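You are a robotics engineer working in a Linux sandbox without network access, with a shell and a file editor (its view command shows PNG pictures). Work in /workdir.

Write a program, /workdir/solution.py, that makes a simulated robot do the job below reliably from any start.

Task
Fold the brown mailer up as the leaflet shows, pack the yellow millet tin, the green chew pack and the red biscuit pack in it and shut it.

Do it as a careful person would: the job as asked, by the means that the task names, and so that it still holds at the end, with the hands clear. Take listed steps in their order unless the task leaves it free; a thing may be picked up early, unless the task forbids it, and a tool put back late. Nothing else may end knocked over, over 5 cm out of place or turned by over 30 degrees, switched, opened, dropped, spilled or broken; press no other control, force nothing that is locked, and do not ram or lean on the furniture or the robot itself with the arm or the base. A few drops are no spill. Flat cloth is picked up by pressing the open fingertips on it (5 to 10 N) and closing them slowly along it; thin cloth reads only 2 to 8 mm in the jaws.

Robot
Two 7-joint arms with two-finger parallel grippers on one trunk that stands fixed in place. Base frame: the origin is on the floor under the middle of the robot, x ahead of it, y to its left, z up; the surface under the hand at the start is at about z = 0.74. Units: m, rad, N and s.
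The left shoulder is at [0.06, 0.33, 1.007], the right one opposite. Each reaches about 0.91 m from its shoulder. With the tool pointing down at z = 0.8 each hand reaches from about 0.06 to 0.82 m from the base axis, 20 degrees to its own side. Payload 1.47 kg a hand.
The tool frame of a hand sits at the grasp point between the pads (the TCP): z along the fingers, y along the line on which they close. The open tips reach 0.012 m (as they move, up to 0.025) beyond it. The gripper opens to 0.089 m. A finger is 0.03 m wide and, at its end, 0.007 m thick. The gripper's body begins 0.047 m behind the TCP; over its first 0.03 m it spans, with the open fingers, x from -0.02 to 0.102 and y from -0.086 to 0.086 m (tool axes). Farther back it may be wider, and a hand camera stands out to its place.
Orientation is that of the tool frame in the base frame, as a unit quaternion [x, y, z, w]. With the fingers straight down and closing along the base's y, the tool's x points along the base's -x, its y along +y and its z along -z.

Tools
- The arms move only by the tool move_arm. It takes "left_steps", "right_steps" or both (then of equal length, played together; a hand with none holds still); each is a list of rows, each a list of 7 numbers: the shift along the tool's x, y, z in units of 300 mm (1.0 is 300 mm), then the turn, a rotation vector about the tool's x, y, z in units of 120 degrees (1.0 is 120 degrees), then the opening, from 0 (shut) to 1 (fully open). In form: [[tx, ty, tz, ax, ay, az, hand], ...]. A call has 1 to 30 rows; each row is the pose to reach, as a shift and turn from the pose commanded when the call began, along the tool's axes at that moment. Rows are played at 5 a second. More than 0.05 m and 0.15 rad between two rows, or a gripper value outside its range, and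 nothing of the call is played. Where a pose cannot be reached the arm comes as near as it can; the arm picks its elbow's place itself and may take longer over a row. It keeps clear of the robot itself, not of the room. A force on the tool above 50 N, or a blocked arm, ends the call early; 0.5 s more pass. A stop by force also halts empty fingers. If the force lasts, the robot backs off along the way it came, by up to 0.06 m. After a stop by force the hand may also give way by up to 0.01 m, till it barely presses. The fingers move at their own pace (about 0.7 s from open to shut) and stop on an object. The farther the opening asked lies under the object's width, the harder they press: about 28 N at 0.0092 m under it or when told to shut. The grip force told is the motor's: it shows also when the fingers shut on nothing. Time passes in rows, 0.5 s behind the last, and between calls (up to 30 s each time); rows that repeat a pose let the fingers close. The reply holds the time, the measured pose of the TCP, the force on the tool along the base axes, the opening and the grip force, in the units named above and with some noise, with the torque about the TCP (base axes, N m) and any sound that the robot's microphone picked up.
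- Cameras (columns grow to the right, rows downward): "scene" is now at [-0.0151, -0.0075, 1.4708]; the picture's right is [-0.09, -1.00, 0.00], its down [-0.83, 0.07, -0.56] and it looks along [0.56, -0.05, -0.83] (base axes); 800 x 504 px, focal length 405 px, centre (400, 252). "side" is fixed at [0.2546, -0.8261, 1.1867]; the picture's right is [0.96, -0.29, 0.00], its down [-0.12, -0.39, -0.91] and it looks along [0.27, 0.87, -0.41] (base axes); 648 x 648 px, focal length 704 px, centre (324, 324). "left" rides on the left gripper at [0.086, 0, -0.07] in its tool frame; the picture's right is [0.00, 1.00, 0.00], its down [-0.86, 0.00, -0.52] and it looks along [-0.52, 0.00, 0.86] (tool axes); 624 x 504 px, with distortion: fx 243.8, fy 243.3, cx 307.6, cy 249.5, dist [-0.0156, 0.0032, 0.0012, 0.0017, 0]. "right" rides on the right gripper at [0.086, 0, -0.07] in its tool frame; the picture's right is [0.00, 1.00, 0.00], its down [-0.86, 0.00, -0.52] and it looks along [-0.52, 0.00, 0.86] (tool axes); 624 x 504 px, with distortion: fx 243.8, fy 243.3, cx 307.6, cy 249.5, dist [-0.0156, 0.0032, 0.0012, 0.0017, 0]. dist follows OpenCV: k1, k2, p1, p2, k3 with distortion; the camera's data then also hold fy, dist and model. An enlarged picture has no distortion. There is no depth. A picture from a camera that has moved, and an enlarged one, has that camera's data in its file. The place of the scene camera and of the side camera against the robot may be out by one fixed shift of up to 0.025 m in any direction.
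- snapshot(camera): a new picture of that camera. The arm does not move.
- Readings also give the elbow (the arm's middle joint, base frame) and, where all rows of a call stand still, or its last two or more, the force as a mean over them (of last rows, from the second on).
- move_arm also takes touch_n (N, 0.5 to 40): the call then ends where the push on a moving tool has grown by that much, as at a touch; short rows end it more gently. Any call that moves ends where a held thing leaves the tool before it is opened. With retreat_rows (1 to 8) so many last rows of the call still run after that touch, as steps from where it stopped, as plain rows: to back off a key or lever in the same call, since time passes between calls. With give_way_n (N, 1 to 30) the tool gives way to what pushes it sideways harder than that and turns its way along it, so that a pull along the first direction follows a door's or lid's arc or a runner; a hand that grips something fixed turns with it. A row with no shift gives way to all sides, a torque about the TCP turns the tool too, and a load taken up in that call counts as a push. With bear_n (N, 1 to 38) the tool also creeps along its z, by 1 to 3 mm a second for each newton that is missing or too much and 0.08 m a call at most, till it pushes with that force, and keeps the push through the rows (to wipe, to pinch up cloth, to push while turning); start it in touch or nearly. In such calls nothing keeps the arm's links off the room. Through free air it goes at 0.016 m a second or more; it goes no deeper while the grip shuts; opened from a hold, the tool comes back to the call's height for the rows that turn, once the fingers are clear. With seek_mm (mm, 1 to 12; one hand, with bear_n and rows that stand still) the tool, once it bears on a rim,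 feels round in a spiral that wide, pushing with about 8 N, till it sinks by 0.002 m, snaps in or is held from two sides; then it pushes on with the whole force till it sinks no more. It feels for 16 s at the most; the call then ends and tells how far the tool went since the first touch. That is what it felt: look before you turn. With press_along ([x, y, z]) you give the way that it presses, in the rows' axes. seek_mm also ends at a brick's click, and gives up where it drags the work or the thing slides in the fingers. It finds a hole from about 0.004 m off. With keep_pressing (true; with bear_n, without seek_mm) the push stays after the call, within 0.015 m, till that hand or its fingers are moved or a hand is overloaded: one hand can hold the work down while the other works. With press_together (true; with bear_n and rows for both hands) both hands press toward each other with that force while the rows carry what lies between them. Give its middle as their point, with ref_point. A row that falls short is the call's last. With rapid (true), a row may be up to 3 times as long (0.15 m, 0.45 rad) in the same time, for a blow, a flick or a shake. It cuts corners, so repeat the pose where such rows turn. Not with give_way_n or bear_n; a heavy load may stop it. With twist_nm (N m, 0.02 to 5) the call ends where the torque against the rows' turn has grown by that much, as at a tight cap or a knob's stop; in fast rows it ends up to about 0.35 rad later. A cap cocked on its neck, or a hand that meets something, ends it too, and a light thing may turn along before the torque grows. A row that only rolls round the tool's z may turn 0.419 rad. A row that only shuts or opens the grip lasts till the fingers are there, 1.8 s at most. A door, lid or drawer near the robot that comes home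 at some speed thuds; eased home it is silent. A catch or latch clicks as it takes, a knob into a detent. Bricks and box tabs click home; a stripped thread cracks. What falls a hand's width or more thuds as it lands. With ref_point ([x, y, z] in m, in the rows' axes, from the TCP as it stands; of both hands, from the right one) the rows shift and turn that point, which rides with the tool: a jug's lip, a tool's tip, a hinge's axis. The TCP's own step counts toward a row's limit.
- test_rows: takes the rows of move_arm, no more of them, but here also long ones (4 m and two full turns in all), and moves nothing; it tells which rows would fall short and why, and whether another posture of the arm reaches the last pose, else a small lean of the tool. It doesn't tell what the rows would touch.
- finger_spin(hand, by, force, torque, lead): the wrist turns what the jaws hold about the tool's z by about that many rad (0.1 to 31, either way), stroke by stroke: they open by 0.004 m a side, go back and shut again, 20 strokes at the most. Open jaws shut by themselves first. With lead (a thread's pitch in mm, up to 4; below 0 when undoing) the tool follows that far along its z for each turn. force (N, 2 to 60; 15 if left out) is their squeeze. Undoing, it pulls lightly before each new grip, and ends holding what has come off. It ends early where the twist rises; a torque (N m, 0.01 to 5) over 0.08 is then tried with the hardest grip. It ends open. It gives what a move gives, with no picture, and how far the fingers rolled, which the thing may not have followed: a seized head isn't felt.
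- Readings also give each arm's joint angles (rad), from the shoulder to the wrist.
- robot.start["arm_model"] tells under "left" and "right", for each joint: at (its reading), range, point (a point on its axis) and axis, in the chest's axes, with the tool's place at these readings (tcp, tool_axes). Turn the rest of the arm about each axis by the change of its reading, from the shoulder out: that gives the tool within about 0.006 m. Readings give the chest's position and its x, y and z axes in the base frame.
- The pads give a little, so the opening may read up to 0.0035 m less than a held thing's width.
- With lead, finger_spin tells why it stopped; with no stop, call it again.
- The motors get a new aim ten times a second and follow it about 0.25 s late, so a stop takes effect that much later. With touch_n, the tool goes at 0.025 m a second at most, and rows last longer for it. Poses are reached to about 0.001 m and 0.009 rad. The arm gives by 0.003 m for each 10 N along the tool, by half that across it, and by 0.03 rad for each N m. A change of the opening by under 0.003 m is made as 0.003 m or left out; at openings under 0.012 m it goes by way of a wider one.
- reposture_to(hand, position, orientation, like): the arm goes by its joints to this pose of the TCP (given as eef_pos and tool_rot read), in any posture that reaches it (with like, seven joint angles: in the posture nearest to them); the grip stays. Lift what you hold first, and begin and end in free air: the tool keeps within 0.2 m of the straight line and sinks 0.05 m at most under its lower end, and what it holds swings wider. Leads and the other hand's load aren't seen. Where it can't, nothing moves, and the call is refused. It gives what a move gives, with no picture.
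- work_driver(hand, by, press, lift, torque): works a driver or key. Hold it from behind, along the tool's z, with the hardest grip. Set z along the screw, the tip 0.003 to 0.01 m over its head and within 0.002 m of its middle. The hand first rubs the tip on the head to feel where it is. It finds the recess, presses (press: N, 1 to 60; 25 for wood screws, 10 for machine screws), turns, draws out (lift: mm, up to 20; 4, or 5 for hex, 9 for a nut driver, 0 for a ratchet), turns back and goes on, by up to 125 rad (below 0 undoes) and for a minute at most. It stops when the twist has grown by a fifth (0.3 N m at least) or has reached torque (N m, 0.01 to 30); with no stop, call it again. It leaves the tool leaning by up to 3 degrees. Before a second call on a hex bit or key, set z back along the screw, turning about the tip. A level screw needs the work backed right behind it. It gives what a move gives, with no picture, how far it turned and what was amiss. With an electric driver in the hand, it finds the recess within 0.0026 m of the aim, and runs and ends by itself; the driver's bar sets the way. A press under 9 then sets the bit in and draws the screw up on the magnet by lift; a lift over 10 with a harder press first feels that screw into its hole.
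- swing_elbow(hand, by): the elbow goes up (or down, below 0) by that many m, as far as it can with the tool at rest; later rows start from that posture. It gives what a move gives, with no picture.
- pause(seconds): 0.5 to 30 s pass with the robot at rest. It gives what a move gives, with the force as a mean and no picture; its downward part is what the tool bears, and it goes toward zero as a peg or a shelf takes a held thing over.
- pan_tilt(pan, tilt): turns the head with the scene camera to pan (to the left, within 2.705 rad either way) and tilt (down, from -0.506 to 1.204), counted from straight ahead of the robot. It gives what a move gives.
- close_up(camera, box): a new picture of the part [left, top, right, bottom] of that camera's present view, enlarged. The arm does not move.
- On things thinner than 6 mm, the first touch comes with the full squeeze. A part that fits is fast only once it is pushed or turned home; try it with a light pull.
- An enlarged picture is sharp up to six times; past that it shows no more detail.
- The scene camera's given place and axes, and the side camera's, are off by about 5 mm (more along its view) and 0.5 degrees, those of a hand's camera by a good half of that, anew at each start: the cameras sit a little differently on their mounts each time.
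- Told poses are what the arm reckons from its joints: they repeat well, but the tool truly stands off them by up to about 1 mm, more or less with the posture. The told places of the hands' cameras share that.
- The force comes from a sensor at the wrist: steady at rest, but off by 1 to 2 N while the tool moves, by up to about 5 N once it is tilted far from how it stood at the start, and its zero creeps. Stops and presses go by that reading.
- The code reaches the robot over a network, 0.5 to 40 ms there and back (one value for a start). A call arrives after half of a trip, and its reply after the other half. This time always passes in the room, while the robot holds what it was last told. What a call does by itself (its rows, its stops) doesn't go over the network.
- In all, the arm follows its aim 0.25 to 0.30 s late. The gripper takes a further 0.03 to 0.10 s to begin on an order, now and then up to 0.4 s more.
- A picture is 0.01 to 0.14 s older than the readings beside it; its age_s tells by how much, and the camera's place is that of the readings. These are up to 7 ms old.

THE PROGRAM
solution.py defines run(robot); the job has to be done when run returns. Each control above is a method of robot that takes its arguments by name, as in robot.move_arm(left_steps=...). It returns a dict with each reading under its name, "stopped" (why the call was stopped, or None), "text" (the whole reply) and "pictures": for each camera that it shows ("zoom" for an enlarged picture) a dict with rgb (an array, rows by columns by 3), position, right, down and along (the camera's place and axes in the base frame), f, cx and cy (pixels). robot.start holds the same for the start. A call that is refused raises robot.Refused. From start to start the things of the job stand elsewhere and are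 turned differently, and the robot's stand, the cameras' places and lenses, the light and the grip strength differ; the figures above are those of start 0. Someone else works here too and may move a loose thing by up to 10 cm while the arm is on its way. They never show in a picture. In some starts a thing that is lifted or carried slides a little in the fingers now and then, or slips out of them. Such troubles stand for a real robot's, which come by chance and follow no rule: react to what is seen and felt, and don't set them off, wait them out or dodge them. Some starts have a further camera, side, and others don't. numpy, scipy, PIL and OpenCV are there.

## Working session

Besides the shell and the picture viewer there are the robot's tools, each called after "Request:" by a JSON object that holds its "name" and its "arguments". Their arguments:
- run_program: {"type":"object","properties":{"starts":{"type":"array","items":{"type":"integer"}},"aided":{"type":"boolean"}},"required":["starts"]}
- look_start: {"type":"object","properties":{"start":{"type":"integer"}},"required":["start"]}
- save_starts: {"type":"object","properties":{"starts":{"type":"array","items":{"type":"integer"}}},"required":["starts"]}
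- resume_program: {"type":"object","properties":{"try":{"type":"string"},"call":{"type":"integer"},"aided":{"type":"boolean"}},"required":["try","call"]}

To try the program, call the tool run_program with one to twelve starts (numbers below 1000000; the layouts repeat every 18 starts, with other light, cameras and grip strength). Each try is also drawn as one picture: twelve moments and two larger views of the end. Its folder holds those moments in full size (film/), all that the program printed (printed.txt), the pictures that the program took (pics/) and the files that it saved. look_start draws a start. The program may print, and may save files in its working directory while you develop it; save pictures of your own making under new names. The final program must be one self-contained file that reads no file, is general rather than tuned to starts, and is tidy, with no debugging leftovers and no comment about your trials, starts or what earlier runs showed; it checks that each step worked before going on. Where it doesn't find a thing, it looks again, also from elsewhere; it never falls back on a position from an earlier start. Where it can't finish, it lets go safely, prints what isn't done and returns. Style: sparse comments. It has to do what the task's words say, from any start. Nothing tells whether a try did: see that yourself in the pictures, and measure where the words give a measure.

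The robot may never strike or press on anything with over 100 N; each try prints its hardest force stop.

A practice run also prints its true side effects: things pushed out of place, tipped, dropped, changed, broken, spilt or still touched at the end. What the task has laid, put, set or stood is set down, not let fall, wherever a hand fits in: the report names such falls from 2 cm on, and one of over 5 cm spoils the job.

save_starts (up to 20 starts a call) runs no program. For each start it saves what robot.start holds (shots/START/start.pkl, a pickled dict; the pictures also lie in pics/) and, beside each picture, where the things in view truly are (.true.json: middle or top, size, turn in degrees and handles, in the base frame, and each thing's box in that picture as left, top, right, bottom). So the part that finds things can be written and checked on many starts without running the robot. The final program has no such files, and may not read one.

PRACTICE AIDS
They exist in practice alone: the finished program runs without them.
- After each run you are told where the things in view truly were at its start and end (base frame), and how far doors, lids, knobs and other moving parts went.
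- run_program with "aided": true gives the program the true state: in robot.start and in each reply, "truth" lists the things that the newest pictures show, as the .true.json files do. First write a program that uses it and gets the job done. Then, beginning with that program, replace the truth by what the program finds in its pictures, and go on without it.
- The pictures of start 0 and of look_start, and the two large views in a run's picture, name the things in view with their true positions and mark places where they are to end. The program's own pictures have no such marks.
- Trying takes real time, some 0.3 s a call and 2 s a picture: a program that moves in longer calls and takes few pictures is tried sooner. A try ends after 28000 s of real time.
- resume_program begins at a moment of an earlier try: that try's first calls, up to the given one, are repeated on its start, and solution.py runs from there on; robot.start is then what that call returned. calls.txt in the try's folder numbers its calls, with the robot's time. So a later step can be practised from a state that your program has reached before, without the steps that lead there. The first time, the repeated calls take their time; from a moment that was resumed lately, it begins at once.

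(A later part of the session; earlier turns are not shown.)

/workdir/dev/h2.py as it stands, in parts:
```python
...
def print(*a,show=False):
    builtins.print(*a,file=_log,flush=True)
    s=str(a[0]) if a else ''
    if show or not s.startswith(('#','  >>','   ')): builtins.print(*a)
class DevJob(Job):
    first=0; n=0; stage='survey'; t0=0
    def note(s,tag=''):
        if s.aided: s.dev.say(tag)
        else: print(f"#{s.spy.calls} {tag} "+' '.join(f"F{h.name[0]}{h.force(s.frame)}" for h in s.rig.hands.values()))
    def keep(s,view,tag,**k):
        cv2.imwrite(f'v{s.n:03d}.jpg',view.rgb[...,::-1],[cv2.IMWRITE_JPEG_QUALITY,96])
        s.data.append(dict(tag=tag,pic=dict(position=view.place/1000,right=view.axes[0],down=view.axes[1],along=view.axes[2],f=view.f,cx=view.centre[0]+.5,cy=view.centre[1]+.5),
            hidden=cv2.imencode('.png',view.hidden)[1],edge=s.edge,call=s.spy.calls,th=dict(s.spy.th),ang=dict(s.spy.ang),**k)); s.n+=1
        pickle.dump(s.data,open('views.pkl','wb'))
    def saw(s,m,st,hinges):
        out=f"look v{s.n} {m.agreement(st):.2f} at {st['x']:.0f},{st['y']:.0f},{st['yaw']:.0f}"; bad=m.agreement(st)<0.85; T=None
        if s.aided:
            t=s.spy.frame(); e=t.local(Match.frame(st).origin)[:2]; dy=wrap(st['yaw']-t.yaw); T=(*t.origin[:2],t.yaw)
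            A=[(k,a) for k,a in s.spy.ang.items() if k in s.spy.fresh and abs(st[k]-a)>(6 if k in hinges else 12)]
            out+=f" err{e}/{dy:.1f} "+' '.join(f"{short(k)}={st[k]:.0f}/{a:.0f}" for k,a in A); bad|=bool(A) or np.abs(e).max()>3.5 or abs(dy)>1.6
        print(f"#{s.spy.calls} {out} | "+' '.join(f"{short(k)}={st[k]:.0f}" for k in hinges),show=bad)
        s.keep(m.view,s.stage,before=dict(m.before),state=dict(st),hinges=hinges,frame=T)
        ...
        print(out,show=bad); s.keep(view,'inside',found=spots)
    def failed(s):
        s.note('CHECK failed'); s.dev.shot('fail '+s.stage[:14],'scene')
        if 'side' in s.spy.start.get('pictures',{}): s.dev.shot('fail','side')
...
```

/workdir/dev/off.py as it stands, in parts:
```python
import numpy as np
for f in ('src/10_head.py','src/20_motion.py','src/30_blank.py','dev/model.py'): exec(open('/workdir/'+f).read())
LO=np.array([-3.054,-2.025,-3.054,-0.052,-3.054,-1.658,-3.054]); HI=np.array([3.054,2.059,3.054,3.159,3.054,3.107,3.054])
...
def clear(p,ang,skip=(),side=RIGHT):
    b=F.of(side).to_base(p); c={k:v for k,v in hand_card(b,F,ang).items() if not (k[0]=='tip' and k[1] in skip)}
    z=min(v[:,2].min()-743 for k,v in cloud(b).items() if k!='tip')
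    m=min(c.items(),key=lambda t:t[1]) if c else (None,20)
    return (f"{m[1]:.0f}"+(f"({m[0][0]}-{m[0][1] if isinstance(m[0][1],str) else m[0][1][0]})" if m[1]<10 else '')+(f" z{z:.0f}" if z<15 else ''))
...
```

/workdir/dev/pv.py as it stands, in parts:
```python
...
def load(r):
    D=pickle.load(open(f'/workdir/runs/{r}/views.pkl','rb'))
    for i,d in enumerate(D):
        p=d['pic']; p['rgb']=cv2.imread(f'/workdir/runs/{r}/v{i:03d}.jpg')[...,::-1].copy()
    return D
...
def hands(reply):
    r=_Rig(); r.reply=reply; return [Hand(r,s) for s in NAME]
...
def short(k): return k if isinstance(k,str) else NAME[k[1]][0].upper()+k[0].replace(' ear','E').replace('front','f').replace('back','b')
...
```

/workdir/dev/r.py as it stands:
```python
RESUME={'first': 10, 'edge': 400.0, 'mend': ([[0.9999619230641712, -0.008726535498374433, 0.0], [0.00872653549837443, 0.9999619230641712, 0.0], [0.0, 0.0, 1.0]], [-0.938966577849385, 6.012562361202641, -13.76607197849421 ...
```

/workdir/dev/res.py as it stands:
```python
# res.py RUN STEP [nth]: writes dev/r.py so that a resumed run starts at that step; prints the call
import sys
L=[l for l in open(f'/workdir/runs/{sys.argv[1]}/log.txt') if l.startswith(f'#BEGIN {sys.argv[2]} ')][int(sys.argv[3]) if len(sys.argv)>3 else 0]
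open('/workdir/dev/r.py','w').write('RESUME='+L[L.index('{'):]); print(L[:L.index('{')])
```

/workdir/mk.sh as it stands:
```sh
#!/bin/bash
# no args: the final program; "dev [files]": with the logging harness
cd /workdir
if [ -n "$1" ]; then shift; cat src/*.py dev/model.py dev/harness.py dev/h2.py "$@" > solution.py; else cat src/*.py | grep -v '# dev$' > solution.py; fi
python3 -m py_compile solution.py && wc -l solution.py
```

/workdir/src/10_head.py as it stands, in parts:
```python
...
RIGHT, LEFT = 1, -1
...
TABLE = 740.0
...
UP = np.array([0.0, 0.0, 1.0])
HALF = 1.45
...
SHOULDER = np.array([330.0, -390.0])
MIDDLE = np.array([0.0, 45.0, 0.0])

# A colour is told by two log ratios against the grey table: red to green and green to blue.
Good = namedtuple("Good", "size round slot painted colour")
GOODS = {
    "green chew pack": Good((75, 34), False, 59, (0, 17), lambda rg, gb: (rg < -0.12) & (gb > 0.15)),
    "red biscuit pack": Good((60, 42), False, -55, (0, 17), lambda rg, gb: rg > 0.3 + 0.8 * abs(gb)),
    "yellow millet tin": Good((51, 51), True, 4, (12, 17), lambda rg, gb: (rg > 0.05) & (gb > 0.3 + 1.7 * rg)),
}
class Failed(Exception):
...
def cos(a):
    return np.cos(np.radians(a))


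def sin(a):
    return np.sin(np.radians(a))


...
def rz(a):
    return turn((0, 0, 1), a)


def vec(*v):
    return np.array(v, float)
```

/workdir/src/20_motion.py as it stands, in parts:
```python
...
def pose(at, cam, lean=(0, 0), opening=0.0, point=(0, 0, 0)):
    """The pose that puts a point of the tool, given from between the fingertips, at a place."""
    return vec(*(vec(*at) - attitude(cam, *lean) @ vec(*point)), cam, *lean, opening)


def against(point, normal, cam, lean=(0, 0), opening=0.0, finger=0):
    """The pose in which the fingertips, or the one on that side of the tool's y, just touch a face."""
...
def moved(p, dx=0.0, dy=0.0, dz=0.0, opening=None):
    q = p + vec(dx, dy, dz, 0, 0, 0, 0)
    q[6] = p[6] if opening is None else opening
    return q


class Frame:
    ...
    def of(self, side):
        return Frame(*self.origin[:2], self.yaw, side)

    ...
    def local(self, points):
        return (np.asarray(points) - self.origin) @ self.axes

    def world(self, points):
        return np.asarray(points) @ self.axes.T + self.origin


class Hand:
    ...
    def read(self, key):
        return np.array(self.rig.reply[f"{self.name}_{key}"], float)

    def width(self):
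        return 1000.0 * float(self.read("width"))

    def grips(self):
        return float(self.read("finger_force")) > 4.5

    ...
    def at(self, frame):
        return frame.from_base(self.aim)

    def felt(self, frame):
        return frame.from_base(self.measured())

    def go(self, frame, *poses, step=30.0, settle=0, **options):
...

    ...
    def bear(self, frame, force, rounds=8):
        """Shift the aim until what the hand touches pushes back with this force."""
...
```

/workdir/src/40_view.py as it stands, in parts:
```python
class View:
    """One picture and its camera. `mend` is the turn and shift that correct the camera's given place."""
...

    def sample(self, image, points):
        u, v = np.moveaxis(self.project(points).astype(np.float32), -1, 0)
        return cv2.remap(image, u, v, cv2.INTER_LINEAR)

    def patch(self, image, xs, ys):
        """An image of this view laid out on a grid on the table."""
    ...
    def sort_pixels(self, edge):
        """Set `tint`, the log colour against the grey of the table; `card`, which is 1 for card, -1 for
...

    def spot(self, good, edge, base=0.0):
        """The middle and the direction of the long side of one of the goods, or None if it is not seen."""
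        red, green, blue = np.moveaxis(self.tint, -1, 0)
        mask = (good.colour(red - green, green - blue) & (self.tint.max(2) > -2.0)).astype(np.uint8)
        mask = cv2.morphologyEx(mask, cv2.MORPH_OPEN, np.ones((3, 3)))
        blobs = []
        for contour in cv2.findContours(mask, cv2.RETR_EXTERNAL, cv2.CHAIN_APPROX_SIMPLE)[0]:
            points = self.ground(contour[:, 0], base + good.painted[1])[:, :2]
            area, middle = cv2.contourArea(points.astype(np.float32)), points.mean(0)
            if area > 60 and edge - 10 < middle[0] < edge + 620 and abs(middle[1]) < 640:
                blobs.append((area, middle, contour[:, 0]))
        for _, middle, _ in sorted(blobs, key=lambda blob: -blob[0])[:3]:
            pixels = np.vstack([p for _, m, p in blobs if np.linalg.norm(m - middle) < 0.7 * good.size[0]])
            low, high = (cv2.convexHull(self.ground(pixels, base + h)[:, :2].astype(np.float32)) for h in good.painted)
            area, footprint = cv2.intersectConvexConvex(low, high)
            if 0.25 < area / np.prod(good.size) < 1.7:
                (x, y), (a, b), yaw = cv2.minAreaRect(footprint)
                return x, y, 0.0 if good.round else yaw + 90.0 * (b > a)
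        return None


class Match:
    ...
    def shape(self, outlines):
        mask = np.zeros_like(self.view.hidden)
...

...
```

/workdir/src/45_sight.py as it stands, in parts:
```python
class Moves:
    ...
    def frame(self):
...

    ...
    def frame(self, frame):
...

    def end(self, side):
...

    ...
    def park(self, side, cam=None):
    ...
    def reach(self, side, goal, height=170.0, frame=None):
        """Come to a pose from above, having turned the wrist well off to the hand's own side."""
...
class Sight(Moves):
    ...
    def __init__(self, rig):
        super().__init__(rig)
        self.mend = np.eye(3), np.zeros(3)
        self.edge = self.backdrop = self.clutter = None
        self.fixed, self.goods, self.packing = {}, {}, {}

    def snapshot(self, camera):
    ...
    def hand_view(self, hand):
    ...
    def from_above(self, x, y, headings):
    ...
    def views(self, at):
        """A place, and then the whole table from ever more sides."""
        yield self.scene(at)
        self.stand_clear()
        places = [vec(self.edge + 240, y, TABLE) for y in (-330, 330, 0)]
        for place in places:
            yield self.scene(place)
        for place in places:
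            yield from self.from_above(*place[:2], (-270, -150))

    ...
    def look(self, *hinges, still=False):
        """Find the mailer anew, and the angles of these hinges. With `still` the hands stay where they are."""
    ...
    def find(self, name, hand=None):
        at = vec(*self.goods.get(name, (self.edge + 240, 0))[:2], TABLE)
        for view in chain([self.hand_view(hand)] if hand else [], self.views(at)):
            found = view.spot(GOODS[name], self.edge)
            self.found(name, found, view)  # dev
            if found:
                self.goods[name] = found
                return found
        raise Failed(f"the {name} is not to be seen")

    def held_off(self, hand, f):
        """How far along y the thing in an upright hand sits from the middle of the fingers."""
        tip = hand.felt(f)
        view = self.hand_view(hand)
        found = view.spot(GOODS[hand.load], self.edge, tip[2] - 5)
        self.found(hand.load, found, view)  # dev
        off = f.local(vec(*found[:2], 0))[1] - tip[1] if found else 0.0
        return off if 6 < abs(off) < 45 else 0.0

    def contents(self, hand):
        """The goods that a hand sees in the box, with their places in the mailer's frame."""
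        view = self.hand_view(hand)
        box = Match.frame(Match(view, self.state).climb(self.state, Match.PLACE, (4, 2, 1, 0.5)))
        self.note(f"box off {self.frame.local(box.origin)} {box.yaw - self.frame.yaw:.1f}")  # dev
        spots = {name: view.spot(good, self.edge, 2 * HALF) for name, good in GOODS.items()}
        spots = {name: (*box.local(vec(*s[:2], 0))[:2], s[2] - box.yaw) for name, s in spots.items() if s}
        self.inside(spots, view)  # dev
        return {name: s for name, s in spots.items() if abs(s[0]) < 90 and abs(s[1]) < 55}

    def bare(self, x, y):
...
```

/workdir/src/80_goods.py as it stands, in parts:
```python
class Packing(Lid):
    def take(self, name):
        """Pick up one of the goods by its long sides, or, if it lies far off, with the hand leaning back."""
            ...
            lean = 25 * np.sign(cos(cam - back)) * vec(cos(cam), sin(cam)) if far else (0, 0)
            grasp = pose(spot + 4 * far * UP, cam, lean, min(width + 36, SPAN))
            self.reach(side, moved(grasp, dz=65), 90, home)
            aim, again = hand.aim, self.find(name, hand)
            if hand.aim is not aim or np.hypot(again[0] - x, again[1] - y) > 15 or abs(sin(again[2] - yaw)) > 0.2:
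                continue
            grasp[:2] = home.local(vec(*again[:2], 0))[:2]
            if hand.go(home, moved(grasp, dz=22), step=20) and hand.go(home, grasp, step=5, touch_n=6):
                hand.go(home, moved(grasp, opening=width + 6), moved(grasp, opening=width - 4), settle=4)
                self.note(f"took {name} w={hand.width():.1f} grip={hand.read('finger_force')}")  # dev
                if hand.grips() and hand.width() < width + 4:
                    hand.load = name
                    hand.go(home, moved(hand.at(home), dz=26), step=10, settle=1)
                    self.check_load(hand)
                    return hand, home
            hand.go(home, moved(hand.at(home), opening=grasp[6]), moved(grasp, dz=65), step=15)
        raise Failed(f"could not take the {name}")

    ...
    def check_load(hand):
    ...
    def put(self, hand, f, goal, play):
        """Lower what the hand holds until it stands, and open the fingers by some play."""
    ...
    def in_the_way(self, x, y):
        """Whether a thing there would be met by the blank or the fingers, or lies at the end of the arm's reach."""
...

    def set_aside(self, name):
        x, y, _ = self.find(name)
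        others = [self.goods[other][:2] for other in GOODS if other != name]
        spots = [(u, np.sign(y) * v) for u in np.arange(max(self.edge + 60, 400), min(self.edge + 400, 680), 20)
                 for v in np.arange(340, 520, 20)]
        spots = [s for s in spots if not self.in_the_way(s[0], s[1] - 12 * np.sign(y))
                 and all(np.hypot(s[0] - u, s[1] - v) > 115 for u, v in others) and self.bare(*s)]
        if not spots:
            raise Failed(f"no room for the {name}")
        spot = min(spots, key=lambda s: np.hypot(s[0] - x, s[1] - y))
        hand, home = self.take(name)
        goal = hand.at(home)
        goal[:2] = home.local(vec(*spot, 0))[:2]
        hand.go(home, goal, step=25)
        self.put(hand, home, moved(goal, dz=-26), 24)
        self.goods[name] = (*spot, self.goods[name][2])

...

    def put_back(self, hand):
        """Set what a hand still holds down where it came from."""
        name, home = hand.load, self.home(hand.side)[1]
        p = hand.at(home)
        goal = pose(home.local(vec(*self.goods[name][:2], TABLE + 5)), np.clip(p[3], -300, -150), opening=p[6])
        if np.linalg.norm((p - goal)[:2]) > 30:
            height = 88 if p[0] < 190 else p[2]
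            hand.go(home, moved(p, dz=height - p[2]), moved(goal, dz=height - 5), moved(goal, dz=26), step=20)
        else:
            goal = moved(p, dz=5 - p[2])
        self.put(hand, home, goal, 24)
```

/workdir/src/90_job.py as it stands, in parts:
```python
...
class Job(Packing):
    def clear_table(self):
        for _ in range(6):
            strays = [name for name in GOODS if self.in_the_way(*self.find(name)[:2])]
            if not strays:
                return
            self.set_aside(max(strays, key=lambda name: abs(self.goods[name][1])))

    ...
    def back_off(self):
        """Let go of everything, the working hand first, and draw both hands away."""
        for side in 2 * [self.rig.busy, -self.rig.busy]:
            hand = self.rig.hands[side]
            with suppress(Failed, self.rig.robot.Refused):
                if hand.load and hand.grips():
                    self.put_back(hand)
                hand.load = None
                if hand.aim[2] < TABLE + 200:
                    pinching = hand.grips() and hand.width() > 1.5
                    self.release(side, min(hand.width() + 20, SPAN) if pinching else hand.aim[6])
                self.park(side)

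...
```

View /tmp/a.png

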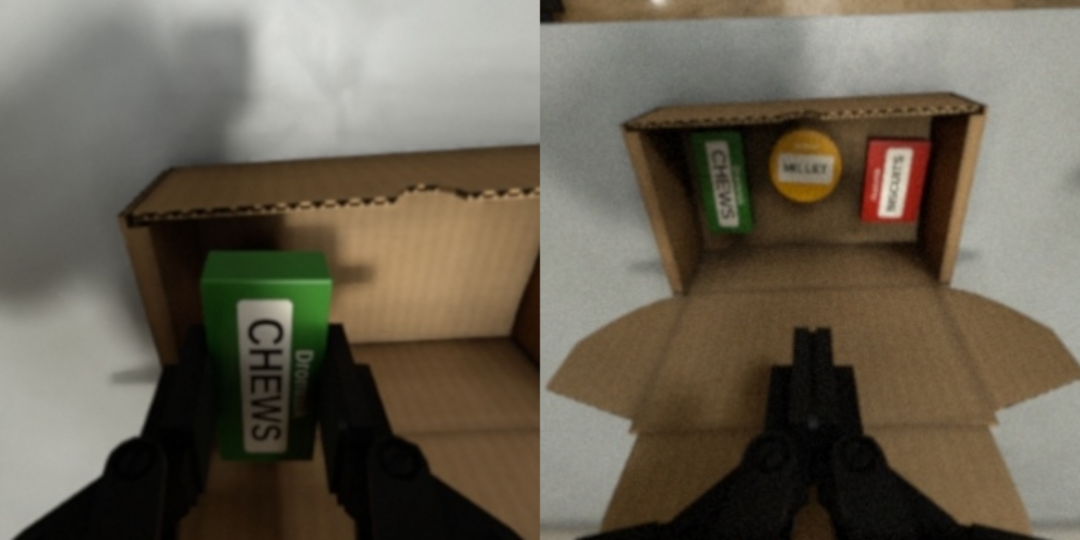

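```bash
cd /workdir; python3 - <<'E'
def sub(f,a,b):
    s=open('src/'+f).read(); assert s.count(a)==1,(f,a,s.count(a)); open('src/'+f,'w').write(s.replace(a,b))
sub('40_view.py','''    def spot(self, good, edge, base=0.0):
        """The middle and the direction of the long side of one of the goods, or None if it is not seen."""
''','''    def footprint(self, good, edge, base=0.0):
        """The outline of one of the goods that stands at this height, or None if it is not seen."""
''')
sub('40_view.py','''            area, footprint = cv2.intersectConvexConvex(low, high)
            if 0.25 < area / np.prod(good.size) < 1.7:
                (x, y), (a, b), yaw = cv2.minAreaRect(footprint)
                return x, y, 0.0 if good.round else yaw + 90.0 * (b > a)
        return None
''','''            area, outline = cv2.intersectConvexConvex(low, high)
            if 0.25 < area / np.prod(good.size) < 1.7:
                return outline[:, 0]
        return None

    def spot(self, good, edge, base=0.0):
        """Its middle and the direction of its long side."""
        outline = self.footprint(good, edge, base)
        if outline is None:
            return None
        (x, y), (a, b), yaw = cv2.minAreaRect(outline)
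        return x, y, 0.0 if good.round else yaw + 90.0 * (b > a)
''')
sub('45_sight.py','''        """How far along y the thing in an upright hand sits from the middle of the fingers."""
        tip = hand.felt(f)
        view = self.hand_view(hand)
        found = view.spot(GOODS[hand.load], self.edge, tip[2] - 5)
        self.found(hand.load, found, view)  # dev
        off = f.local(vec(*found[:2], 0))[1] - tip[1] if found else 0.0
        return off if 6 < abs(off) < 45 else 0.0
''','''        """How far along y the thing in an upright hand sits from the middle of the fingers, told by its near end."""
        tip, good = hand.felt(f), GOODS[hand.load]
        outline = self.hand_view(hand).footprint(good, self.edge, tip[2] - 5)
        if outline is None:
            return 0.0
        off = f.local(np.pad(outline, ((0, 0), (0, 1))))[:, 1].min() + good.size[0] / 2 - tip[1]
        self.held(hand, f, off)  # dev
        return off if 6 < abs(off) < 45 else 0.0
''')
sub('80_goods.py','''                hand.go(home, moved(grasp, opening=width + 6), moved(grasp, opening=width - 4), settle=4)
                self.note(f"took {name} w={hand.width():.1f} grip={hand.read('finger_force')}")  # dev
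                if hand.grips() and hand.width() < width + 4:
                    hand.load = name
''','''                for size in (width, THICK):
                    hand.go(home, moved(grasp, opening=size + 6), moved(grasp, opening=size - 4), settle=4)
                    self.note(f"took {name} w={hand.width():.1f} grip={hand.read('finger_force')}")  # dev
                    if hand.grips():
                        break
                if hand.grips() and hand.width() < size + 4:
                    hand.load = name
''')
sub('10_head.py','''# A colour is told''','''THICK = 17.0

# A colour is told''')
sub('10_head.py','''MIDDLE = np.array([0.0, 45.0, 0.0])

THICK''','''MIDDLE = np.array([0.0, 45.0, 0.0])
THICK''')
s=open('src/80_goods.py').read()
a=s.index('    def set_aside(self, name):'); b=s.index('    def put_back(self, hand):')
s=s[:a]+'''    def set_aside(self, hand, home):
        """Lay what the hand has just taken on the nearest free spot out of the way."""
        name = hand.load
        x, y, yaw = self.goods[name]
        others = [place[:2] for other, place in self.goods.items() if other != name]
        spots = [(u, np.sign(y) * v) for u in np.arange(max(self.edge + 60, 400), min(self.edge + 400, 680), 20)
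                 for v in np.arange(340, 520, 20)]
        spots = [s for s in spots if not self.in_the_way(s[0], s[1] - 12 * np.sign(y))
                 and all(np.hypot(s[0] - u, s[1] - v) > 115 for u, v in others) and self.bare(*s)]
        if not spots:
            raise Failed(f"no room for the {name}")
        spot = min(spots, key=lambda s: np.hypot(s[0] - x, s[1] - y))
        goal = hand.at(home)
        goal[:2] = home.local(vec(*spot, 0))[:2]
        hand.go(home, goal, step=25)
        self.put(hand, home, moved(goal, dz=-26), 24)
        self.goods[name] = (*spot, yaw)

    def nudge(self, side, x, y, dx, dy, lean):
        """Slide one of the goods under the shut fingertips."""
        hand, f = self.end(side)
        spot = against((x, y, THICK), UP, -100, (lean, -5 - 0.45 * np.clip(y + dy, 0, 50)))
        self.reach(side, moved(spot, dz=75), 100)
        if not hand.go(f, moved(spot, dz=-6), step=4, touch_n=3) and hand.felt(f)[2] < 62:
            hand.bear(f, 4 * UP, 3)
            self.note(f"nudge {x:.0f} {y:.0f} by {dx:.0f} {dy:.0f} z={hand.felt(f)[2]:.1f}")  # dev
            hand.go(f, moved(hand.at(f), dx, dy), step=4, settle=1, touch_n=15)
            self.note("nudged")  # dev
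        hand.go(f, moved(hand.at(f), dz=70))

    def fetch(self, name):
        """Take one of the goods with the hand upright, having brought it to where the hand has room for that."""
        for _ in range(5):
            x, y, _ = self.frame.local(vec(*self.find(name)[:2], 0))
            if abs(x) < 215 and abs(y) < 170:
                side = RIGHT if x > 0 else LEFT
                self.nudge(side, abs(x), y, 255 - abs(x), 0, 20)
                self.park(side)
                continue
            hand, home = self.take(name)
            if np.hypot(*hand.aim[4:6]) < 5:
                return hand, home
            self.set_aside(hand, home)
        raise Failed(f"could not get at the {name}")

    def pack(self, name):
        """The outer two go in with the hand tilted, as its knuckles would else stand on the side wall."""
        hand, home = self.fetch(name)
        opening, x = hand.aim[6], hand.side * GOODS[name].slot
        tilt = -18 * np.sign(x) * (abs(x) > 20)
        hand.go(home, pose((275, -10, 32), np.clip(hand.at(home)[3], -300, -150), opening=opening), step=25)
        self.check_load(hand)
        f = self.frame.of(hand.side)
        hand.go(f, pose((250, -20, 32), -120, opening=opening), pose((190, -20, 88), -105, opening=opening), step=25)
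        self.inject(hand, f)  # dev
        for _ in range(3):
            hand.go(f, pose((x, -12, 88), -90, opening=opening), step=25, settle=1)
            self.check_load(hand)
            self.look(still=True)
            y = -self.held_off(hand, f)
            f = self.frame.of(hand.side)
            height = 2 * HALF + 5 * cos(tilt) + hand.width() / 2 * abs(sin(tilt))
            goal = pose((x, y, height), -90, (tilt, -3 - 0.45 * max(y, 0)), opening)
            hand.go(f, moved(goal, dz=76), step=15, settle=1)
            if self.put(hand, f, goal, 8):
                self.goods[name] = (*f.world((x, 0, 0))[:2], f.yaw)
                return self.park(hand.side, -120)
            hand.go(f, moved(goal, dz=76), step=15)
        raise Failed(f"the {name} does not go into the box")

    def packed(self, name):
        x, y, _ = self.frame.local(vec(*self.find(name)[:2], 0))
        return abs(x) < 92 and abs(y) < 58

    def crowding(self, room):
        """The places of the goods that are nearer than this to a side wall or the front wall, and their ways out."""
        for name, (x, y, yaw) in self.packing.items():
            half = vec(*GOODS[name].size) / 2
            wide, deep = half if GOODS[name].round else np.abs(rz(yaw)[:2, :2]) @ half
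            side, front = 90.2 - abs(x) - wide, 54.8 + y - deep
            if min(side, front) < room:
                yield x, y, -np.sign(x) * max(0, 14 - side), max(0, 14 - front)

    def clear_walls(self):
        """The wings and the flap come down along the walls, so nothing may lie close to them."""
        for _ in range(6):
            self.reach(RIGHT, pose((0, 0, 190), -90, (0, -3)), 190)
            self.packing = self.contents(self.rig.hands[RIGHT])
            way = next(self.crowding(8), None)
            if way is None:
                break
            x, y, dx, dy = way
            self.nudge(RIGHT, x, np.clip(y, -28, 10), dx, dy, -18 * np.clip(x / 60, -1, 1))
        self.park(RIGHT, -270)

'''+s[b:]
s=s.replace('''        self.find(name)
        for _ in range(6):
            x, y, yaw = self.goods[name]''','''        for _ in range(6):
            x, y, yaw = self.goods[name]''')
open('src/80_goods.py','w').write(s)
sub('90_job.py','self.set_aside(max(strays, key=lambda name: abs(self.goods[name][1])))','self.set_aside(*self.take(max(strays, key=lambda name: abs(self.goods[name][1]))))')
s=open('dev/h2.py').read()
s=s.replace('''    def failed(s):''','''    def held(s,hand,f,off):
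        e=off-(f.local(1000*np.array(s.spy.th[hand.load]['centre']))[1]-hand.felt(f)[1]) if s.aided else 0
        print(f"#{s.spy.calls} held off {off:.1f} err {e:.1f}",show=abs(e)>6 or abs(off)>6)
    def inject(s,*a): pass
    def failed(s):''')
s=s.replace("bad|=bool(A) or np.abs(e).max()>3.5 or abs(dy)>1.6","bad|=bool(A) or np.abs(e).max()>5 or abs(dy)>2.5")
s=s.replace("print(f\"#{s.spy.calls} {out} | \"+' '.join(f\"{short(k)}={st[k]:.0f}\" for k in hinges),show=bad)","print(f\"#{s.spy.calls} {out} | \"+' '.join(f\"{short(k)}={st[k]:.0f}\" for k in hinges),show=bad and s.shown<4); s.shown+=bad")
s=s.replace("first=0; n=0;","first=0; shown=0; n=0;")
open('dev/h2.py','w').write(s)
E
cat > dev/i1.py <<'E'
DROPS={"green chew pack":[150,118,100],"red biscuit pack":[125,103,0],"yellow millet tin":[135,108,90]}
def _inject(s,hand,f):
    L=DROPS[hand.load]
    if not L: return
    x=L.pop(0); o=hand.aim[6]; n=hand.load
    hand.go(f,pose((x,-15,88),-95,opening=o),step=25)
    try: hand.go(f,pose((x,-15,88),-95,opening=o+12),settle=3)
    except Failed: pass
    s.spy.snapshot(camera='scene'); t=s.spy.th[n]
    print('DROP',n[:3],x,'->',s.spy.frame().local(1000*np.array(t['centre'])),t.get('yaw'),t.get('tilt'))
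    raise Failed('drop')
DevJob.inject=_inject
_steps=Job.steps
E
python3 dev/res.py 056_start181 8; ./mk.sh dev dev/r.py dev/i1.py
```

```text
#BEGIN 8 289 packing the green chew pack 
1681 solution.py
```

Request:
{"name": "resume_program", "arguments": {"try": "056_start181", "call": 289, "aided": true}}

```text
start 181: the program ran to its end; ended at 1052 s after 304 calls; force stops 0; side effects: treat tin was dropped, not set down; treat drops was dropped, not set down; yellow millet tin was let fall 7 cm into its place; red biscuit pack was let fall 8 cm into its place; picture: runs/059_start181/film.png
truly, at the start (base frame, m): brown mailer middle [0.512, -0.081, 0.741], turned -59.0 degrees; yellow millet tin middle [0.528, 0.185, 0.748], turned 78.0 degrees; brown mailer inside top [0.516, -0.079, 0.743], turned -59.0 degrees; green chew pack middle [0.645, -0.358, 0.748], turned 148.0 degrees; red biscuit pack middle [0.742, -0.332, 0.748], turned -37.0 degrees; brown mailer left wall top middle [0.426, 0.063, 0.741], turned to 0.0 degrees (shut 90.0, open 0.0); brown mailer left inner wall middle [0.408, 0.094, 0.741], turned to 0.0 degrees (shut 90.0, open 0.0); brown mailer left outer wall middle [0.445, 0.032, 0.741], turned to -0.0 degrees (shut 90.0, open 0.0); brown mailer left back ear middle [0.527, 0.067, 0.741], turned to 0.0 degrees (shut 90.0, open 0.0); brown mailer left front ear middle [0.375, -0.023, 0.741], turned to -0.0 degrees (shut 90.0, open 0.0); brown mailer left lid wing middle [0.608, 0.106, 0.741], turned to 0.0 degrees (shut 90.0, open 0.0); brown mailer back wall middle [0.589, -0.035, 0.741], turned to -0.0 degrees (shut 90.0, open 0.0); brown mailer front wall middle [0.436, -0.127, 0.741], turned to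 0.0 degrees (shut 90.0, open 0.0); brown mailer lid middle [0.665, 0.01, 0.741], turned to -0.0 degrees (shut 90.0, open 0.0); brown mailer right front ear middle [0.498, -0.229, 0.741], turned to -0.0 degrees (shut 90.0, open 0.0); brown mailer tuck flap middle [0.737, 0.053, 0.741], turned to -0.0 degrees (shut 90.0, open 0.0)
truly, at the end (base frame, m): brown mailer middle [0.503, -0.001, 0.741], turned -89.0 degrees; yellow millet tin middle [0.495, 0.046, 0.751], turned 51.0 degrees; brown mailer inside top [0.507, -0.001, 0.743], turned -89.0 degrees; green chew pack middle [0.503, -0.06, 0.751], turned -180.0 degrees; red biscuit pack middle [0.488, -0.002, 0.751], turned 172.0 degrees; brown mailer left lid wing middle [0.561, 0.111, 0.863], turned to 0.2 degrees (shut 90.0, open 0.0); brown mailer right lid wing middle [0.563, -0.112, 0.863], turned to 1.2 degrees (shut 90.0, open 0.0); brown mailer right wall top middle [0.504, -0.096, 0.808], turned to 90.4 degrees (shut 90.0, open 0.0); brown mailer left wall top middle [0.502, 0.094, 0.808], turned to 88.3 degrees (shut 90.0, open 0.0); brown mailer right front ear middle [0.473, -0.097, 0.773], turned to 89.5 degrees (shut 90.0, open 0.0); brown mailer left front ear middle [0.47, 0.093, 0.773], turned to 89.5 degrees (shut 90.0, open 0.0); brown mailer right outer wall middle [0.504, -0.1, 0.775], turned to 89.6 degrees (shut 90.0, open 0.0); brown mailer left outer wall middle [0.502, 0.097, 0.775], turned to 89.6 degrees (shut 90.0, open 0.0); brown mailer right inner wall middle [0.504, -0.093, 0.775], turned to 89.0 degrees (shut 90.0, open 0.0); brown mailer left inner wall middle [0.502, 0.09, 0.775], turned to 91.1 degrees (shut 90.0, open 0.0); brown mailer right back ear middle [0.536, -0.096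, 0.773], turned to 89.5 degrees (shut 90.0, open 0.0)
truly, parts that move: brown mailer left wall top turns from 90 (shut) to 0 (open) degrees: 0 at the start, -0.6 to 93.9 on the way, 88.3 at the end; brown mailer left inner wall turns from 90 (shut) to 0 (open) degrees: 0 at the start, 0 to 109.7 on the way, 91.1 at the end; brown mailer left outer wall turns from 90 (shut) to 0 (open) degrees: -0 at the start, -0.2 to 90.4 on the way, 89.6 at the end; brown mailer left back ear turns from 90 (shut) to 0 (open) degrees: 0 at the start, -14 to 161.4 on the way, 89.5 at the end; brown mailer left front ear turns from 90 (shut) to 0 (open) degrees: -0 at the start, -15.5 to 169 on the way, 89.5 at the end; brown mailer left lid wing turns from 90 (shut) to 0 (open) degrees: 0 at the start, 0 to 1 on the way, 0.2 at the end; brown mailer back wall turns from 90 (shut) to 0 (open) degrees: -0 at the start, -0 to 143.6 on the way, 89.3 at the end; brown mailer front wall turns from 90 (shut) to 0 (open) degrees: 0 at the start, 0 to 144.6 on the way, 89.3 at the end
8@1 DROP gre 150 -> [148.4 -16.7   8. ] 0.0 0
packing the green chew pack: drop
8@20 DROP gre 118 -> [151.5 -35.7   8. ] -178.0 180
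packing the green chew pack: drop
8@50 DROP gre 100 -> [139.6 -19.6   8. ] 2.0 0
packing the green chew pack: drop
8@79 9@110 DROP red 125 -> [124.9 -15.7   8. ] 176.0 0
packing the red biscuit pack: drop
9@132 DROP red 103 -> [158.8 -21.1   8. ] 27.0 180
packing the red biscuit pack: drop
9@163 DROP red 0 -> [ -1.3 -15.4  11. ] 173.0 180
packing the red biscuit pack: drop
10@192 DROP yel 135 -> [-136.2   -9.3    8. ] -90.0 0
packing the yellow millet tin: drop
10@212 DROP yel 108 -> [-249.5  -11.4    8. ] 111.0 0
packing the yellow millet tin: drop
10@243 DROP yel 90 -> [-47.4  -7.7  11. ] 51.0 180
packing the yellow millet tin: drop
Stopped, as the yellow millet tin is not to be seen. Not done: packing the yellow millet tin, moving the goods off the walls, folding the right wing, folding the left wing and the flap, shutting the lid.
END 304 Rwing=1 Lwing=0 flap=0 lid=-1 [array([58.7, -0.6, 11. ]), array([  0.5, -15. ,  11. ]), array([-47.4,  -7.5,  11. ])]
```

```bash
cd /workdir; grep -E 'find|nudge|took' runs/059_start181/log.txt | cut -c1-110 | sed -n '1,200p' | awk 'NR>0' | grep -E 'nudge |None|err' | awk '{print}' | tail -32; ls runs/059_start181/*.jpg | tail -3
```

```text
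#136 nudge 127 -16 by 128 0 z=18.3 d[ 0.2 -1.5]/0.2  Fr[-0.6 -0.8  3.9]
#142 find v26 red biscuit pack [ 491.  -252.9  174.9] err[-0.   0.1]
#146 find v27 red biscuit pack [ 489.9 -253.   175. ] err[-1.1  0. ]
#162 find v29 red biscuit pack [ 484.2 -159.9   26.6] err[0.2 0.1]
#163 find v30 green chew pack [520.4 -60.6   0.1] err[17.4 -0.6]
#164 find v31 red biscuit pack [ 484.2 -159.8   26.6] err[0.2 0.2]
#167 nudge 159 -22 by 96 0 z=18.3 d[ 0.7 -1.5]/0.2  Fr[0.1 0.2 3. ]
#172 find v32 red biscuit pack [ 485.3 -249.1   27.3] err[ 0.3 -0.1]
#176 find v33 red biscuit pack [ 483.7 -250.5   28. ] err[-1.3 -1.5]
#192 find v35 red biscuit pack [504.4  -1.3  82.1] err[16.4 -1.3]
#193 find v36 yellow millet tin [529.1 340.1   0. ] err[0.1 0.1]
#195 find v37 yellow millet tin [533.5 338.6   0. ] err[ 4.5 -1.4]
#211 find v39 yellow millet tin [493.2 134.9   0. ] err[ 1.2 -0.1]
#212 find v40 red biscuit pack [504.4  -1.3  82.9] err[16.4 -1.3]
#213 find v41 yellow millet tin [493.5 135.    0. ] err[ 1.5 -0. ]
#216 nudge 135 -10 by 120 0 z=19.2 d[ 0.8 -1.4]/0.4  Fl[-0.4  0.   3.1]
#222 find v42 yellow millet tin [492.1 252.9   0. ] err[ 0.1 -0.1]
#226 find v43 yellow millet tin [497.3 250.7   0. ] err[ 5.3 -2.3]
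#242 find v45 yellow millet tin [489.1 248.2   0. ] err[0.1 0.2]
#243 find v46 red biscuit pack [504.3  -1.2  82.9] err[16.3 -1.2]
#244 find v47 yellow millet tin [489.4 247.7   0. ] err[ 0.4 -0.3]
#248 find v48 yellow millet tin [494.7 244.3   0. ] err[ 5.7 -3.7]
#264 find v50 yellow millet tin None
#271 find v51 yellow millet tin None
#272 find v52 yellow millet tin None
#273 find v53 yellow millet tin None
#282 find v54 yellow millet tin None
#282 find v55 yellow millet tin None
#291 find v56 yellow millet tin None
#291 find v57 yellow millet tin None
#300 find v58 yellow millet tin None
#300 find v59 yellow millet tin None
runs/059_start181/v057.jpg
runs/059_start181/v058.jpg
runs/059_start181/v059.jpg
```

```bash
cd /workdir; python3 - <<'E'
import cv2,numpy as np
a=[cv2.imread(f'runs/059_start181/v0{i}.jpg') for i in (53,58,48)]
a=[cv2.resize(x,(int(x.shape[1]*440/x.shape[0]),440),interpolation=cv2.INTER_AREA) for x in a]
cv2.imwrite('/tmp/a.png',np.hstack(a))
E
```

```text
(no output)
```

View /tmp/a.png

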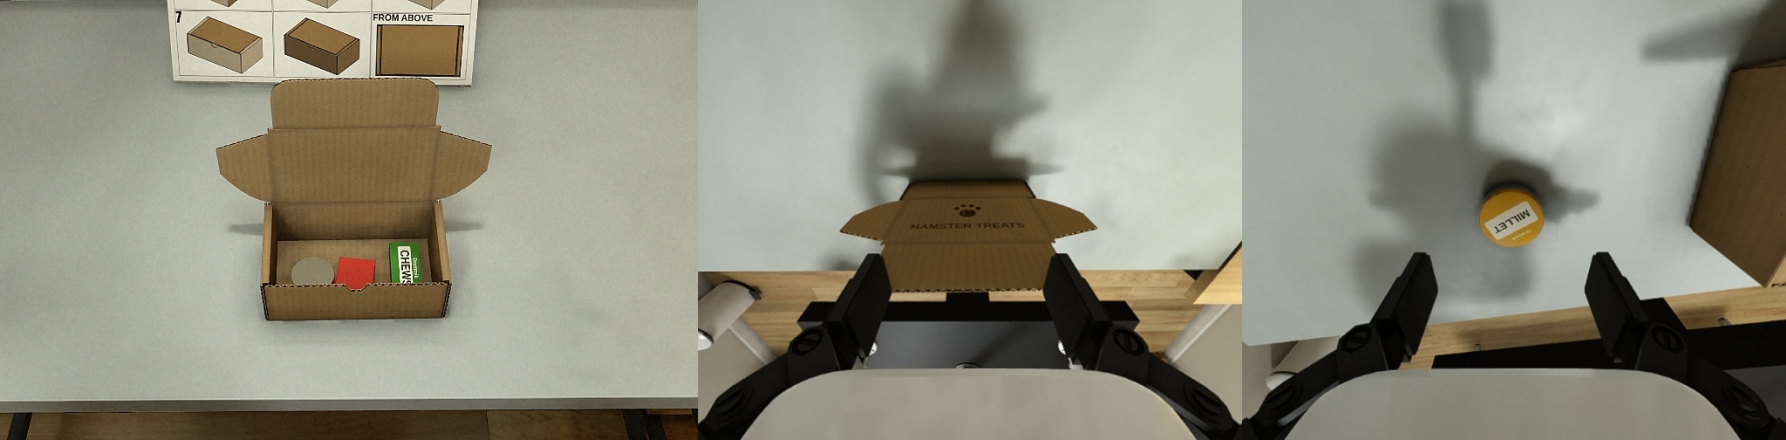

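```bash
cd /workdir; python3 - <<'E'
def sub(f,a,b):
    s=open('src/'+f).read(); assert s.count(a)==1,(f,a,s.count(a)); open('src/'+f,'w').write(s.replace(a,b))
sub('40_view.py','''                return outline[:, 0]
        return None
''','''                return outline[:, 0]
        return self.disc(good.size[0] / 2, edge, base + THICK) if good.round else None

    def disc(self, radius, edge, height):
        """The outline of a plain grey disc, which is all that shows of a tin lying upside down."""
        grid = np.dstack(np.meshgrid(np.arange(edge + 20, edge + 450, 3.0), np.arange(-560.0, 560.0, 3.0), [TABLE + height]))
        tint = np.where(self.hidden[..., None], np.nan, self.tint)
        middle, ring = self.sample(tint, grid), [rz(a)[0] for a in range(0, 360, 15)]
        inner, outer = (np.array([np.abs(self.sample(tint, grid + r * u) - middle).max(2) for u in ring])
                        for r in (radius - 5, radius + 3))
        grey = (np.ptp(middle, axis=2) < 0.35) & (middle.mean(2) > -1.6)
        share = grey * ((inner < 0.13) & (outer > inner + 0.1)).mean(0)
        best = grid.reshape(-1, 3)[share.argmax()]
        self.share = share.max(), best  # dev
        if share.max() < 0.7:
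            return None
        best = grid[(share > share.max() - 0.1) & (np.linalg.norm(grid - best, axis=2) < 10)].mean(0)
        return np.float32(best + radius * np.array(ring))[:, :2]
''')
sub('45_sight.py','self.from_above(*place[:2], (-270, -150))','self.from_above(*place[:2], (-90, -210))')
E
cat > dev/disc.py <<'E'
import sys,glob,pickle
for f in sorted(glob.glob('/workdir/src/[1-4]*.py')): exec(open(f).read())
from multiprocessing import Pool
def job(d):
    out=[]
    for i,v in enumerate(pickle.load(open(d+'/views.pkl','rb'))):
        if ONLY and not v['tag'].startswith(('find','inside')): continue
        w=View({**v['pic'],'rgb':cv2.imread(f'{d}/v{i:03d}.jpg')[...,::-1]}); w.hidden=cv2.imdecode(v['hidden'],0)
        try: w.sort_pixels(v['edge'])
        except Failed: continue
        o=w.disc(25.5,v['edge'],17); t=v['th'].get('yellow millet tin'); c=w.share[1][:2] if o is None else o.mean(0)
        out.append((round(float(w.share[0]),2),d[-12:],i,t and t.get('tilt'),t and np.round(c-1000*np.array(t['centre'][:2])).tolist()))
    return out
ONLY=True
R=sum(Pool(8).map(job,[d for a in sys.argv[1:] for d in sorted(glob.glob('/workdir/runs/'+a+'*'))]),[])
print(len(R),'flipped:',[r for r in R if r[3]])
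print('others:',sorted([r for r in R if not r[3]],reverse=True)[:12])
E
time python3 dev/disc.py 059 058 056
```

```text
709 flipped: [(0.79, '059_start181', 50, 180, [3.0, 0.0]), (0.79, '059_start181', 51, 180, [3.0, 1.0]), (0.79, '059_start181', 52, 180, [4.0, 2.0]), (0.79, '059_start181', 53, 180, [3.0, 0.0]), (0.5, '059_start181', 54, 180, [-106.0, -126.0]), (0.42, '059_start181', 55, 180, [-115.0, -567.0]), (0.5, '059_start181', 56, 180, [-103.0, 36.0]), (0.33, '059_start181', 57, 180, [77.0, 228.0]), (0.5, '059_start181', 58, 180, [65.0, -177.0]), (0.83, '059_start181', 59, 180, [0.0, 0.0])]
others: [(0.75, '058_start211', 47, 0, [-173.0, -69.0]), (0.75, '058_start210', 54, 0, [-175.0, -195.0]), (0.75, '058_start206', 12, 0, [75.0, -503.0]), (0.71, '058_start208', 40, 0, [-191.0, -87.0]), (0.71, '058_start202', 47, 0, [-98.0, -80.0]), (0.71, '056_start188', 11, 0, [78.0, -507.0]), (0.71, '056_start184', 43, 0, [-88.0, -76.0]), (0.71, '056_start184', 3, 0, [-285.0, 267.0]), (0.67, '058_start211', 51, 0, [-95.0, -177.0]), (0.67, '058_start208', 47, 0, [59.0, 140.0]), (0.67, '058_start201', 11, 0, [-192.0, -581.0]), (0.67, '056_start194', 52, 0, [245.0, 142.0])]
real	1m54.126s
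user	3m38.278s
sys	0m5.293s
```

```bash
cd /workdir; cat > /tmp/t.py <<'E'
import glob,pickle
for f in sorted(glob.glob('/workdir/src/[1-4]*.py')): exec(open(f).read())
ims=[]
for d,i in (('058_start211',47),('058_start210',54),('058_start206',12),('058_start208',40),('056_start184',3),('059_start181',53),('059_start181',59)):
    d='/workdir/runs/'+d; v=pickle.load(open(d+'/views.pkl','rb'))[i]; im=cv2.imread(f'{d}/v{i:03d}.jpg')
    w=View({**v['pic'],'rgb':im[...,::-1]}); w.hidden=cv2.imdecode(v['hidden'],0); w.sort_pixels(v['edge']); w.disc(25.5,v['edge'],17)
    b=w.share[1]; xs=np.arange(60,-60,-.5); P=np.dstack(np.meshgrid(b[0]+xs,b[1]+xs,[b[2]],indexing='ij'))
    p=w.sample(im,P); cv2.circle(p,(120,120),51,(0,0,255),1); ims.append(p); print(w.sample(w.tint,b[None,None]).round(2))
cv2.imwrite('/tmp/a.png',np.hstack(ims))
E
python3 /tmp/t.py
```

```text
[[[-0.45 -0.45 -0.49]]]
[[[-0.61 -0.61 -0.61]]]
[[[0.19 0.21 0.25]]]
[[[-0.55 -0.54 -0.55]]]
[[[-0.66 -0.68 -0.72]]]
[[[-0.21 -0.32 -0.44]]]
[[[0.3  0.28 0.3 ]]]
```

View /tmp/a.png

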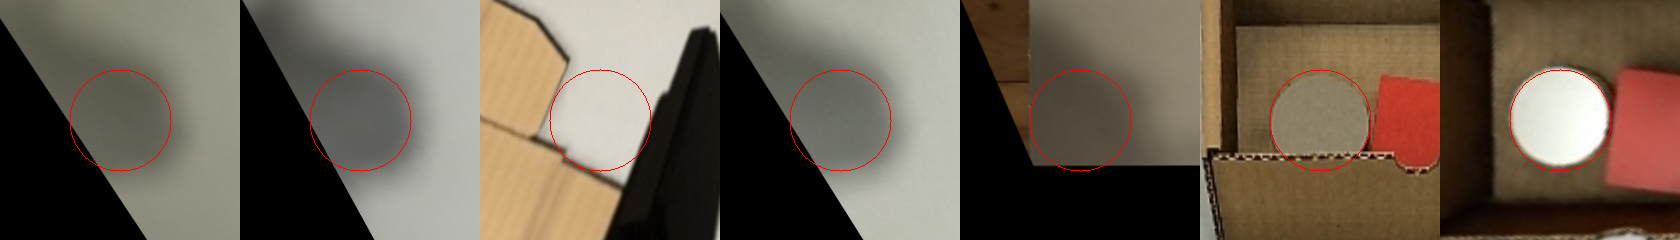

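```bash
cd /workdir; python3 - <<'E'
def sub(f,a,b):
    s=open('src/'+f).read(); assert s.count(a)==1,(f,a,s.count(a)); open('src/'+f,'w').write(s.replace(a,b))
sub('40_view.py','''        return self.disc(good.size[0] / 2, edge, base + THICK) if good.round else None
''','''        return None
''')
sub('40_view.py','''        tint = np.where(self.hidden[..., None], np.nan, self.tint)
''','''        tint = np.where(self.hidden[..., None], np.nan, self.tint)
        tint[[0, -1]] = tint[:, [0, -1]] = np.nan
''')
sub('40_view.py','return cv2.remap(image, u, v, cv2.INTER_LINEAR)\n\n    def patch','return cv2.remap(image, u, v, cv2.INTER_LINEAR, borderMode=border)\n\n    def patch')
sub('40_view.py','def sample(self, image, points):','def sample(self, image, points, border=cv2.BORDER_CONSTANT):')
sub('40_view.py','''        middle, ring = self.sample(tint, grid), [rz(a)[0] for a in range(0, 360, 15)]
        inner, outer = (np.array([np.abs(self.sample(tint, grid + r * u) - middle).max(2) for u in ring])
                        for r in (radius - 5, radius + 3))
''','''        sample = partial(self.sample, tint, border=cv2.BORDER_REPLICATE)
        middle, ring = sample(grid), [rz(a)[0] for a in range(0, 360, 15)]
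        inner, outer = (np.array([np.abs(sample(grid + r * u) - middle).max(2) for u in ring]) for r in (radius - 6, radius + 2))
''')
sub('40_view.py','(outer > inner + 0.1)','(outer > inner + 0.12)')
sub('40_view.py','if share.max() < 0.7:','if share.max() < 0.68:')
sub('40_view.py','''    def spot(self, good, edge, base=0.0):
        """Its middle and the direction of its long side."""
        outline = self.footprint(good, edge, base)
''','''    def spot(self, good, edge, base=0.0, fallen=False):
        """The middle of one of the goods and the direction of its long side."""
        outline = self.footprint(good, edge, base)
        if outline is None and fallen and good.round:
            outline = self.disc(good.size[0] / 2, edge, base + THICK)
''')
sub('45_sight.py','found = view.spot(GOODS[name], self.edge)','found = view.spot(GOODS[name], self.edge, 0.0, name in self.fallen)')
sub('45_sight.py','view.spot(good, self.edge, 2 * HALF) for','view.spot(good, self.edge, 2 * HALF, name in self.fallen) for')
sub('45_sight.py','self.fixed, self.goods, self.packing = {}, {}, {}','self.fixed, self.goods, self.packing, self.fallen = {}, {}, {}, set()')
sub('90_job.py','''                    self.put_back(hand)
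''','''                    self.put_back(hand)
                self.fallen.add(hand.load)
''')
E
python3 dev/disc.py 059 058_start20 | cut -c1-900
cat > dev/i1.py <<'E'
DROPS={"green chew pack":[],"red biscuit pack":[],"yellow millet tin":[116,112,120,114]}
def _inject(s,hand,f):
    L=DROPS[hand.load]
    if not L: return
    x=L.pop(0); o=hand.aim[6]; n=hand.load
    hand.go(f,pose((x,-15,88),-95,opening=o),step=25)
    try: hand.go(f,pose((x,-15,88),-95,opening=o+12),settle=3)
    except Failed: pass
    s.spy.pause(seconds=2); s.spy.snapshot(camera='scene'); t=s.spy.th[n]
    print('DROP',n[:3],x,'->',s.spy.frame().local(1000*np.array(t['centre'])),t.get('yaw'),t.get('tilt'))
    if t.get('tilt'): L.clear()
    raise Failed('drop')
DevJob.inject=_inject
E
python3 dev/res.py 056_start181 10; ./mk.sh dev dev/r.py dev/i1.py
```

```text
358 flipped: [(0.88, '059_start181', 50, 180, [6.0, 1.0]), (0.83, '059_start181', 51, 180, [4.0, 2.0]), (0.88, '059_start181', 52, 180, [5.0, 2.0]), (0.79, '059_start181', 53, 180, [4.0, 0.0]), (0.54, '059_start181', 54, 180, [-106.0, -126.0]), (0.42, '059_start181', 55, 180, [-115.0, -570.0]), (0.58, '059_start181', 56, 180, [-100.0, 39.0]), (0.33, '059_start181', 57, 180, [113.0, 75.0]), (0.54, '059_start181', 58, 180, [65.0, -177.0]), (1.0, '059_start181', 59, 180, [0.0, 0.0])]
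others: [(0.62, '059_start181', 47, 0, [104.0, -121.0]), (0.62, '059_start181', 45, 0, [104.0, -121.0]), (0.62, '059_start181', 39, 0, [101.0, -8.0]), (0.62, '059_start181', 35, 0, [64.0, -213.0]), (0.62, '059_start181', 32, 0, [64.0, -213.0]), (0.62, '059_start181', 31, 0, [64.0, -213.0]), (0.62, '059_start181', 30, 0, [64.0, -213.0]), (0.62, '059_start181', 26, 0, [64.0, -213.0]), (0.62, '059_start181', 24, 0, [64.0, -213.0]), (0.62, '059_start181', 15, 0, [64.0, -213.0]), (0.62, '059_start181', 14, 0, [64.0, -213.0]), (0.62, '058_start208', 46, 0, [-97.0, -187.0])]
#BEGIN 10 333 packing the yellow millet tin 
1701 solution.py
```

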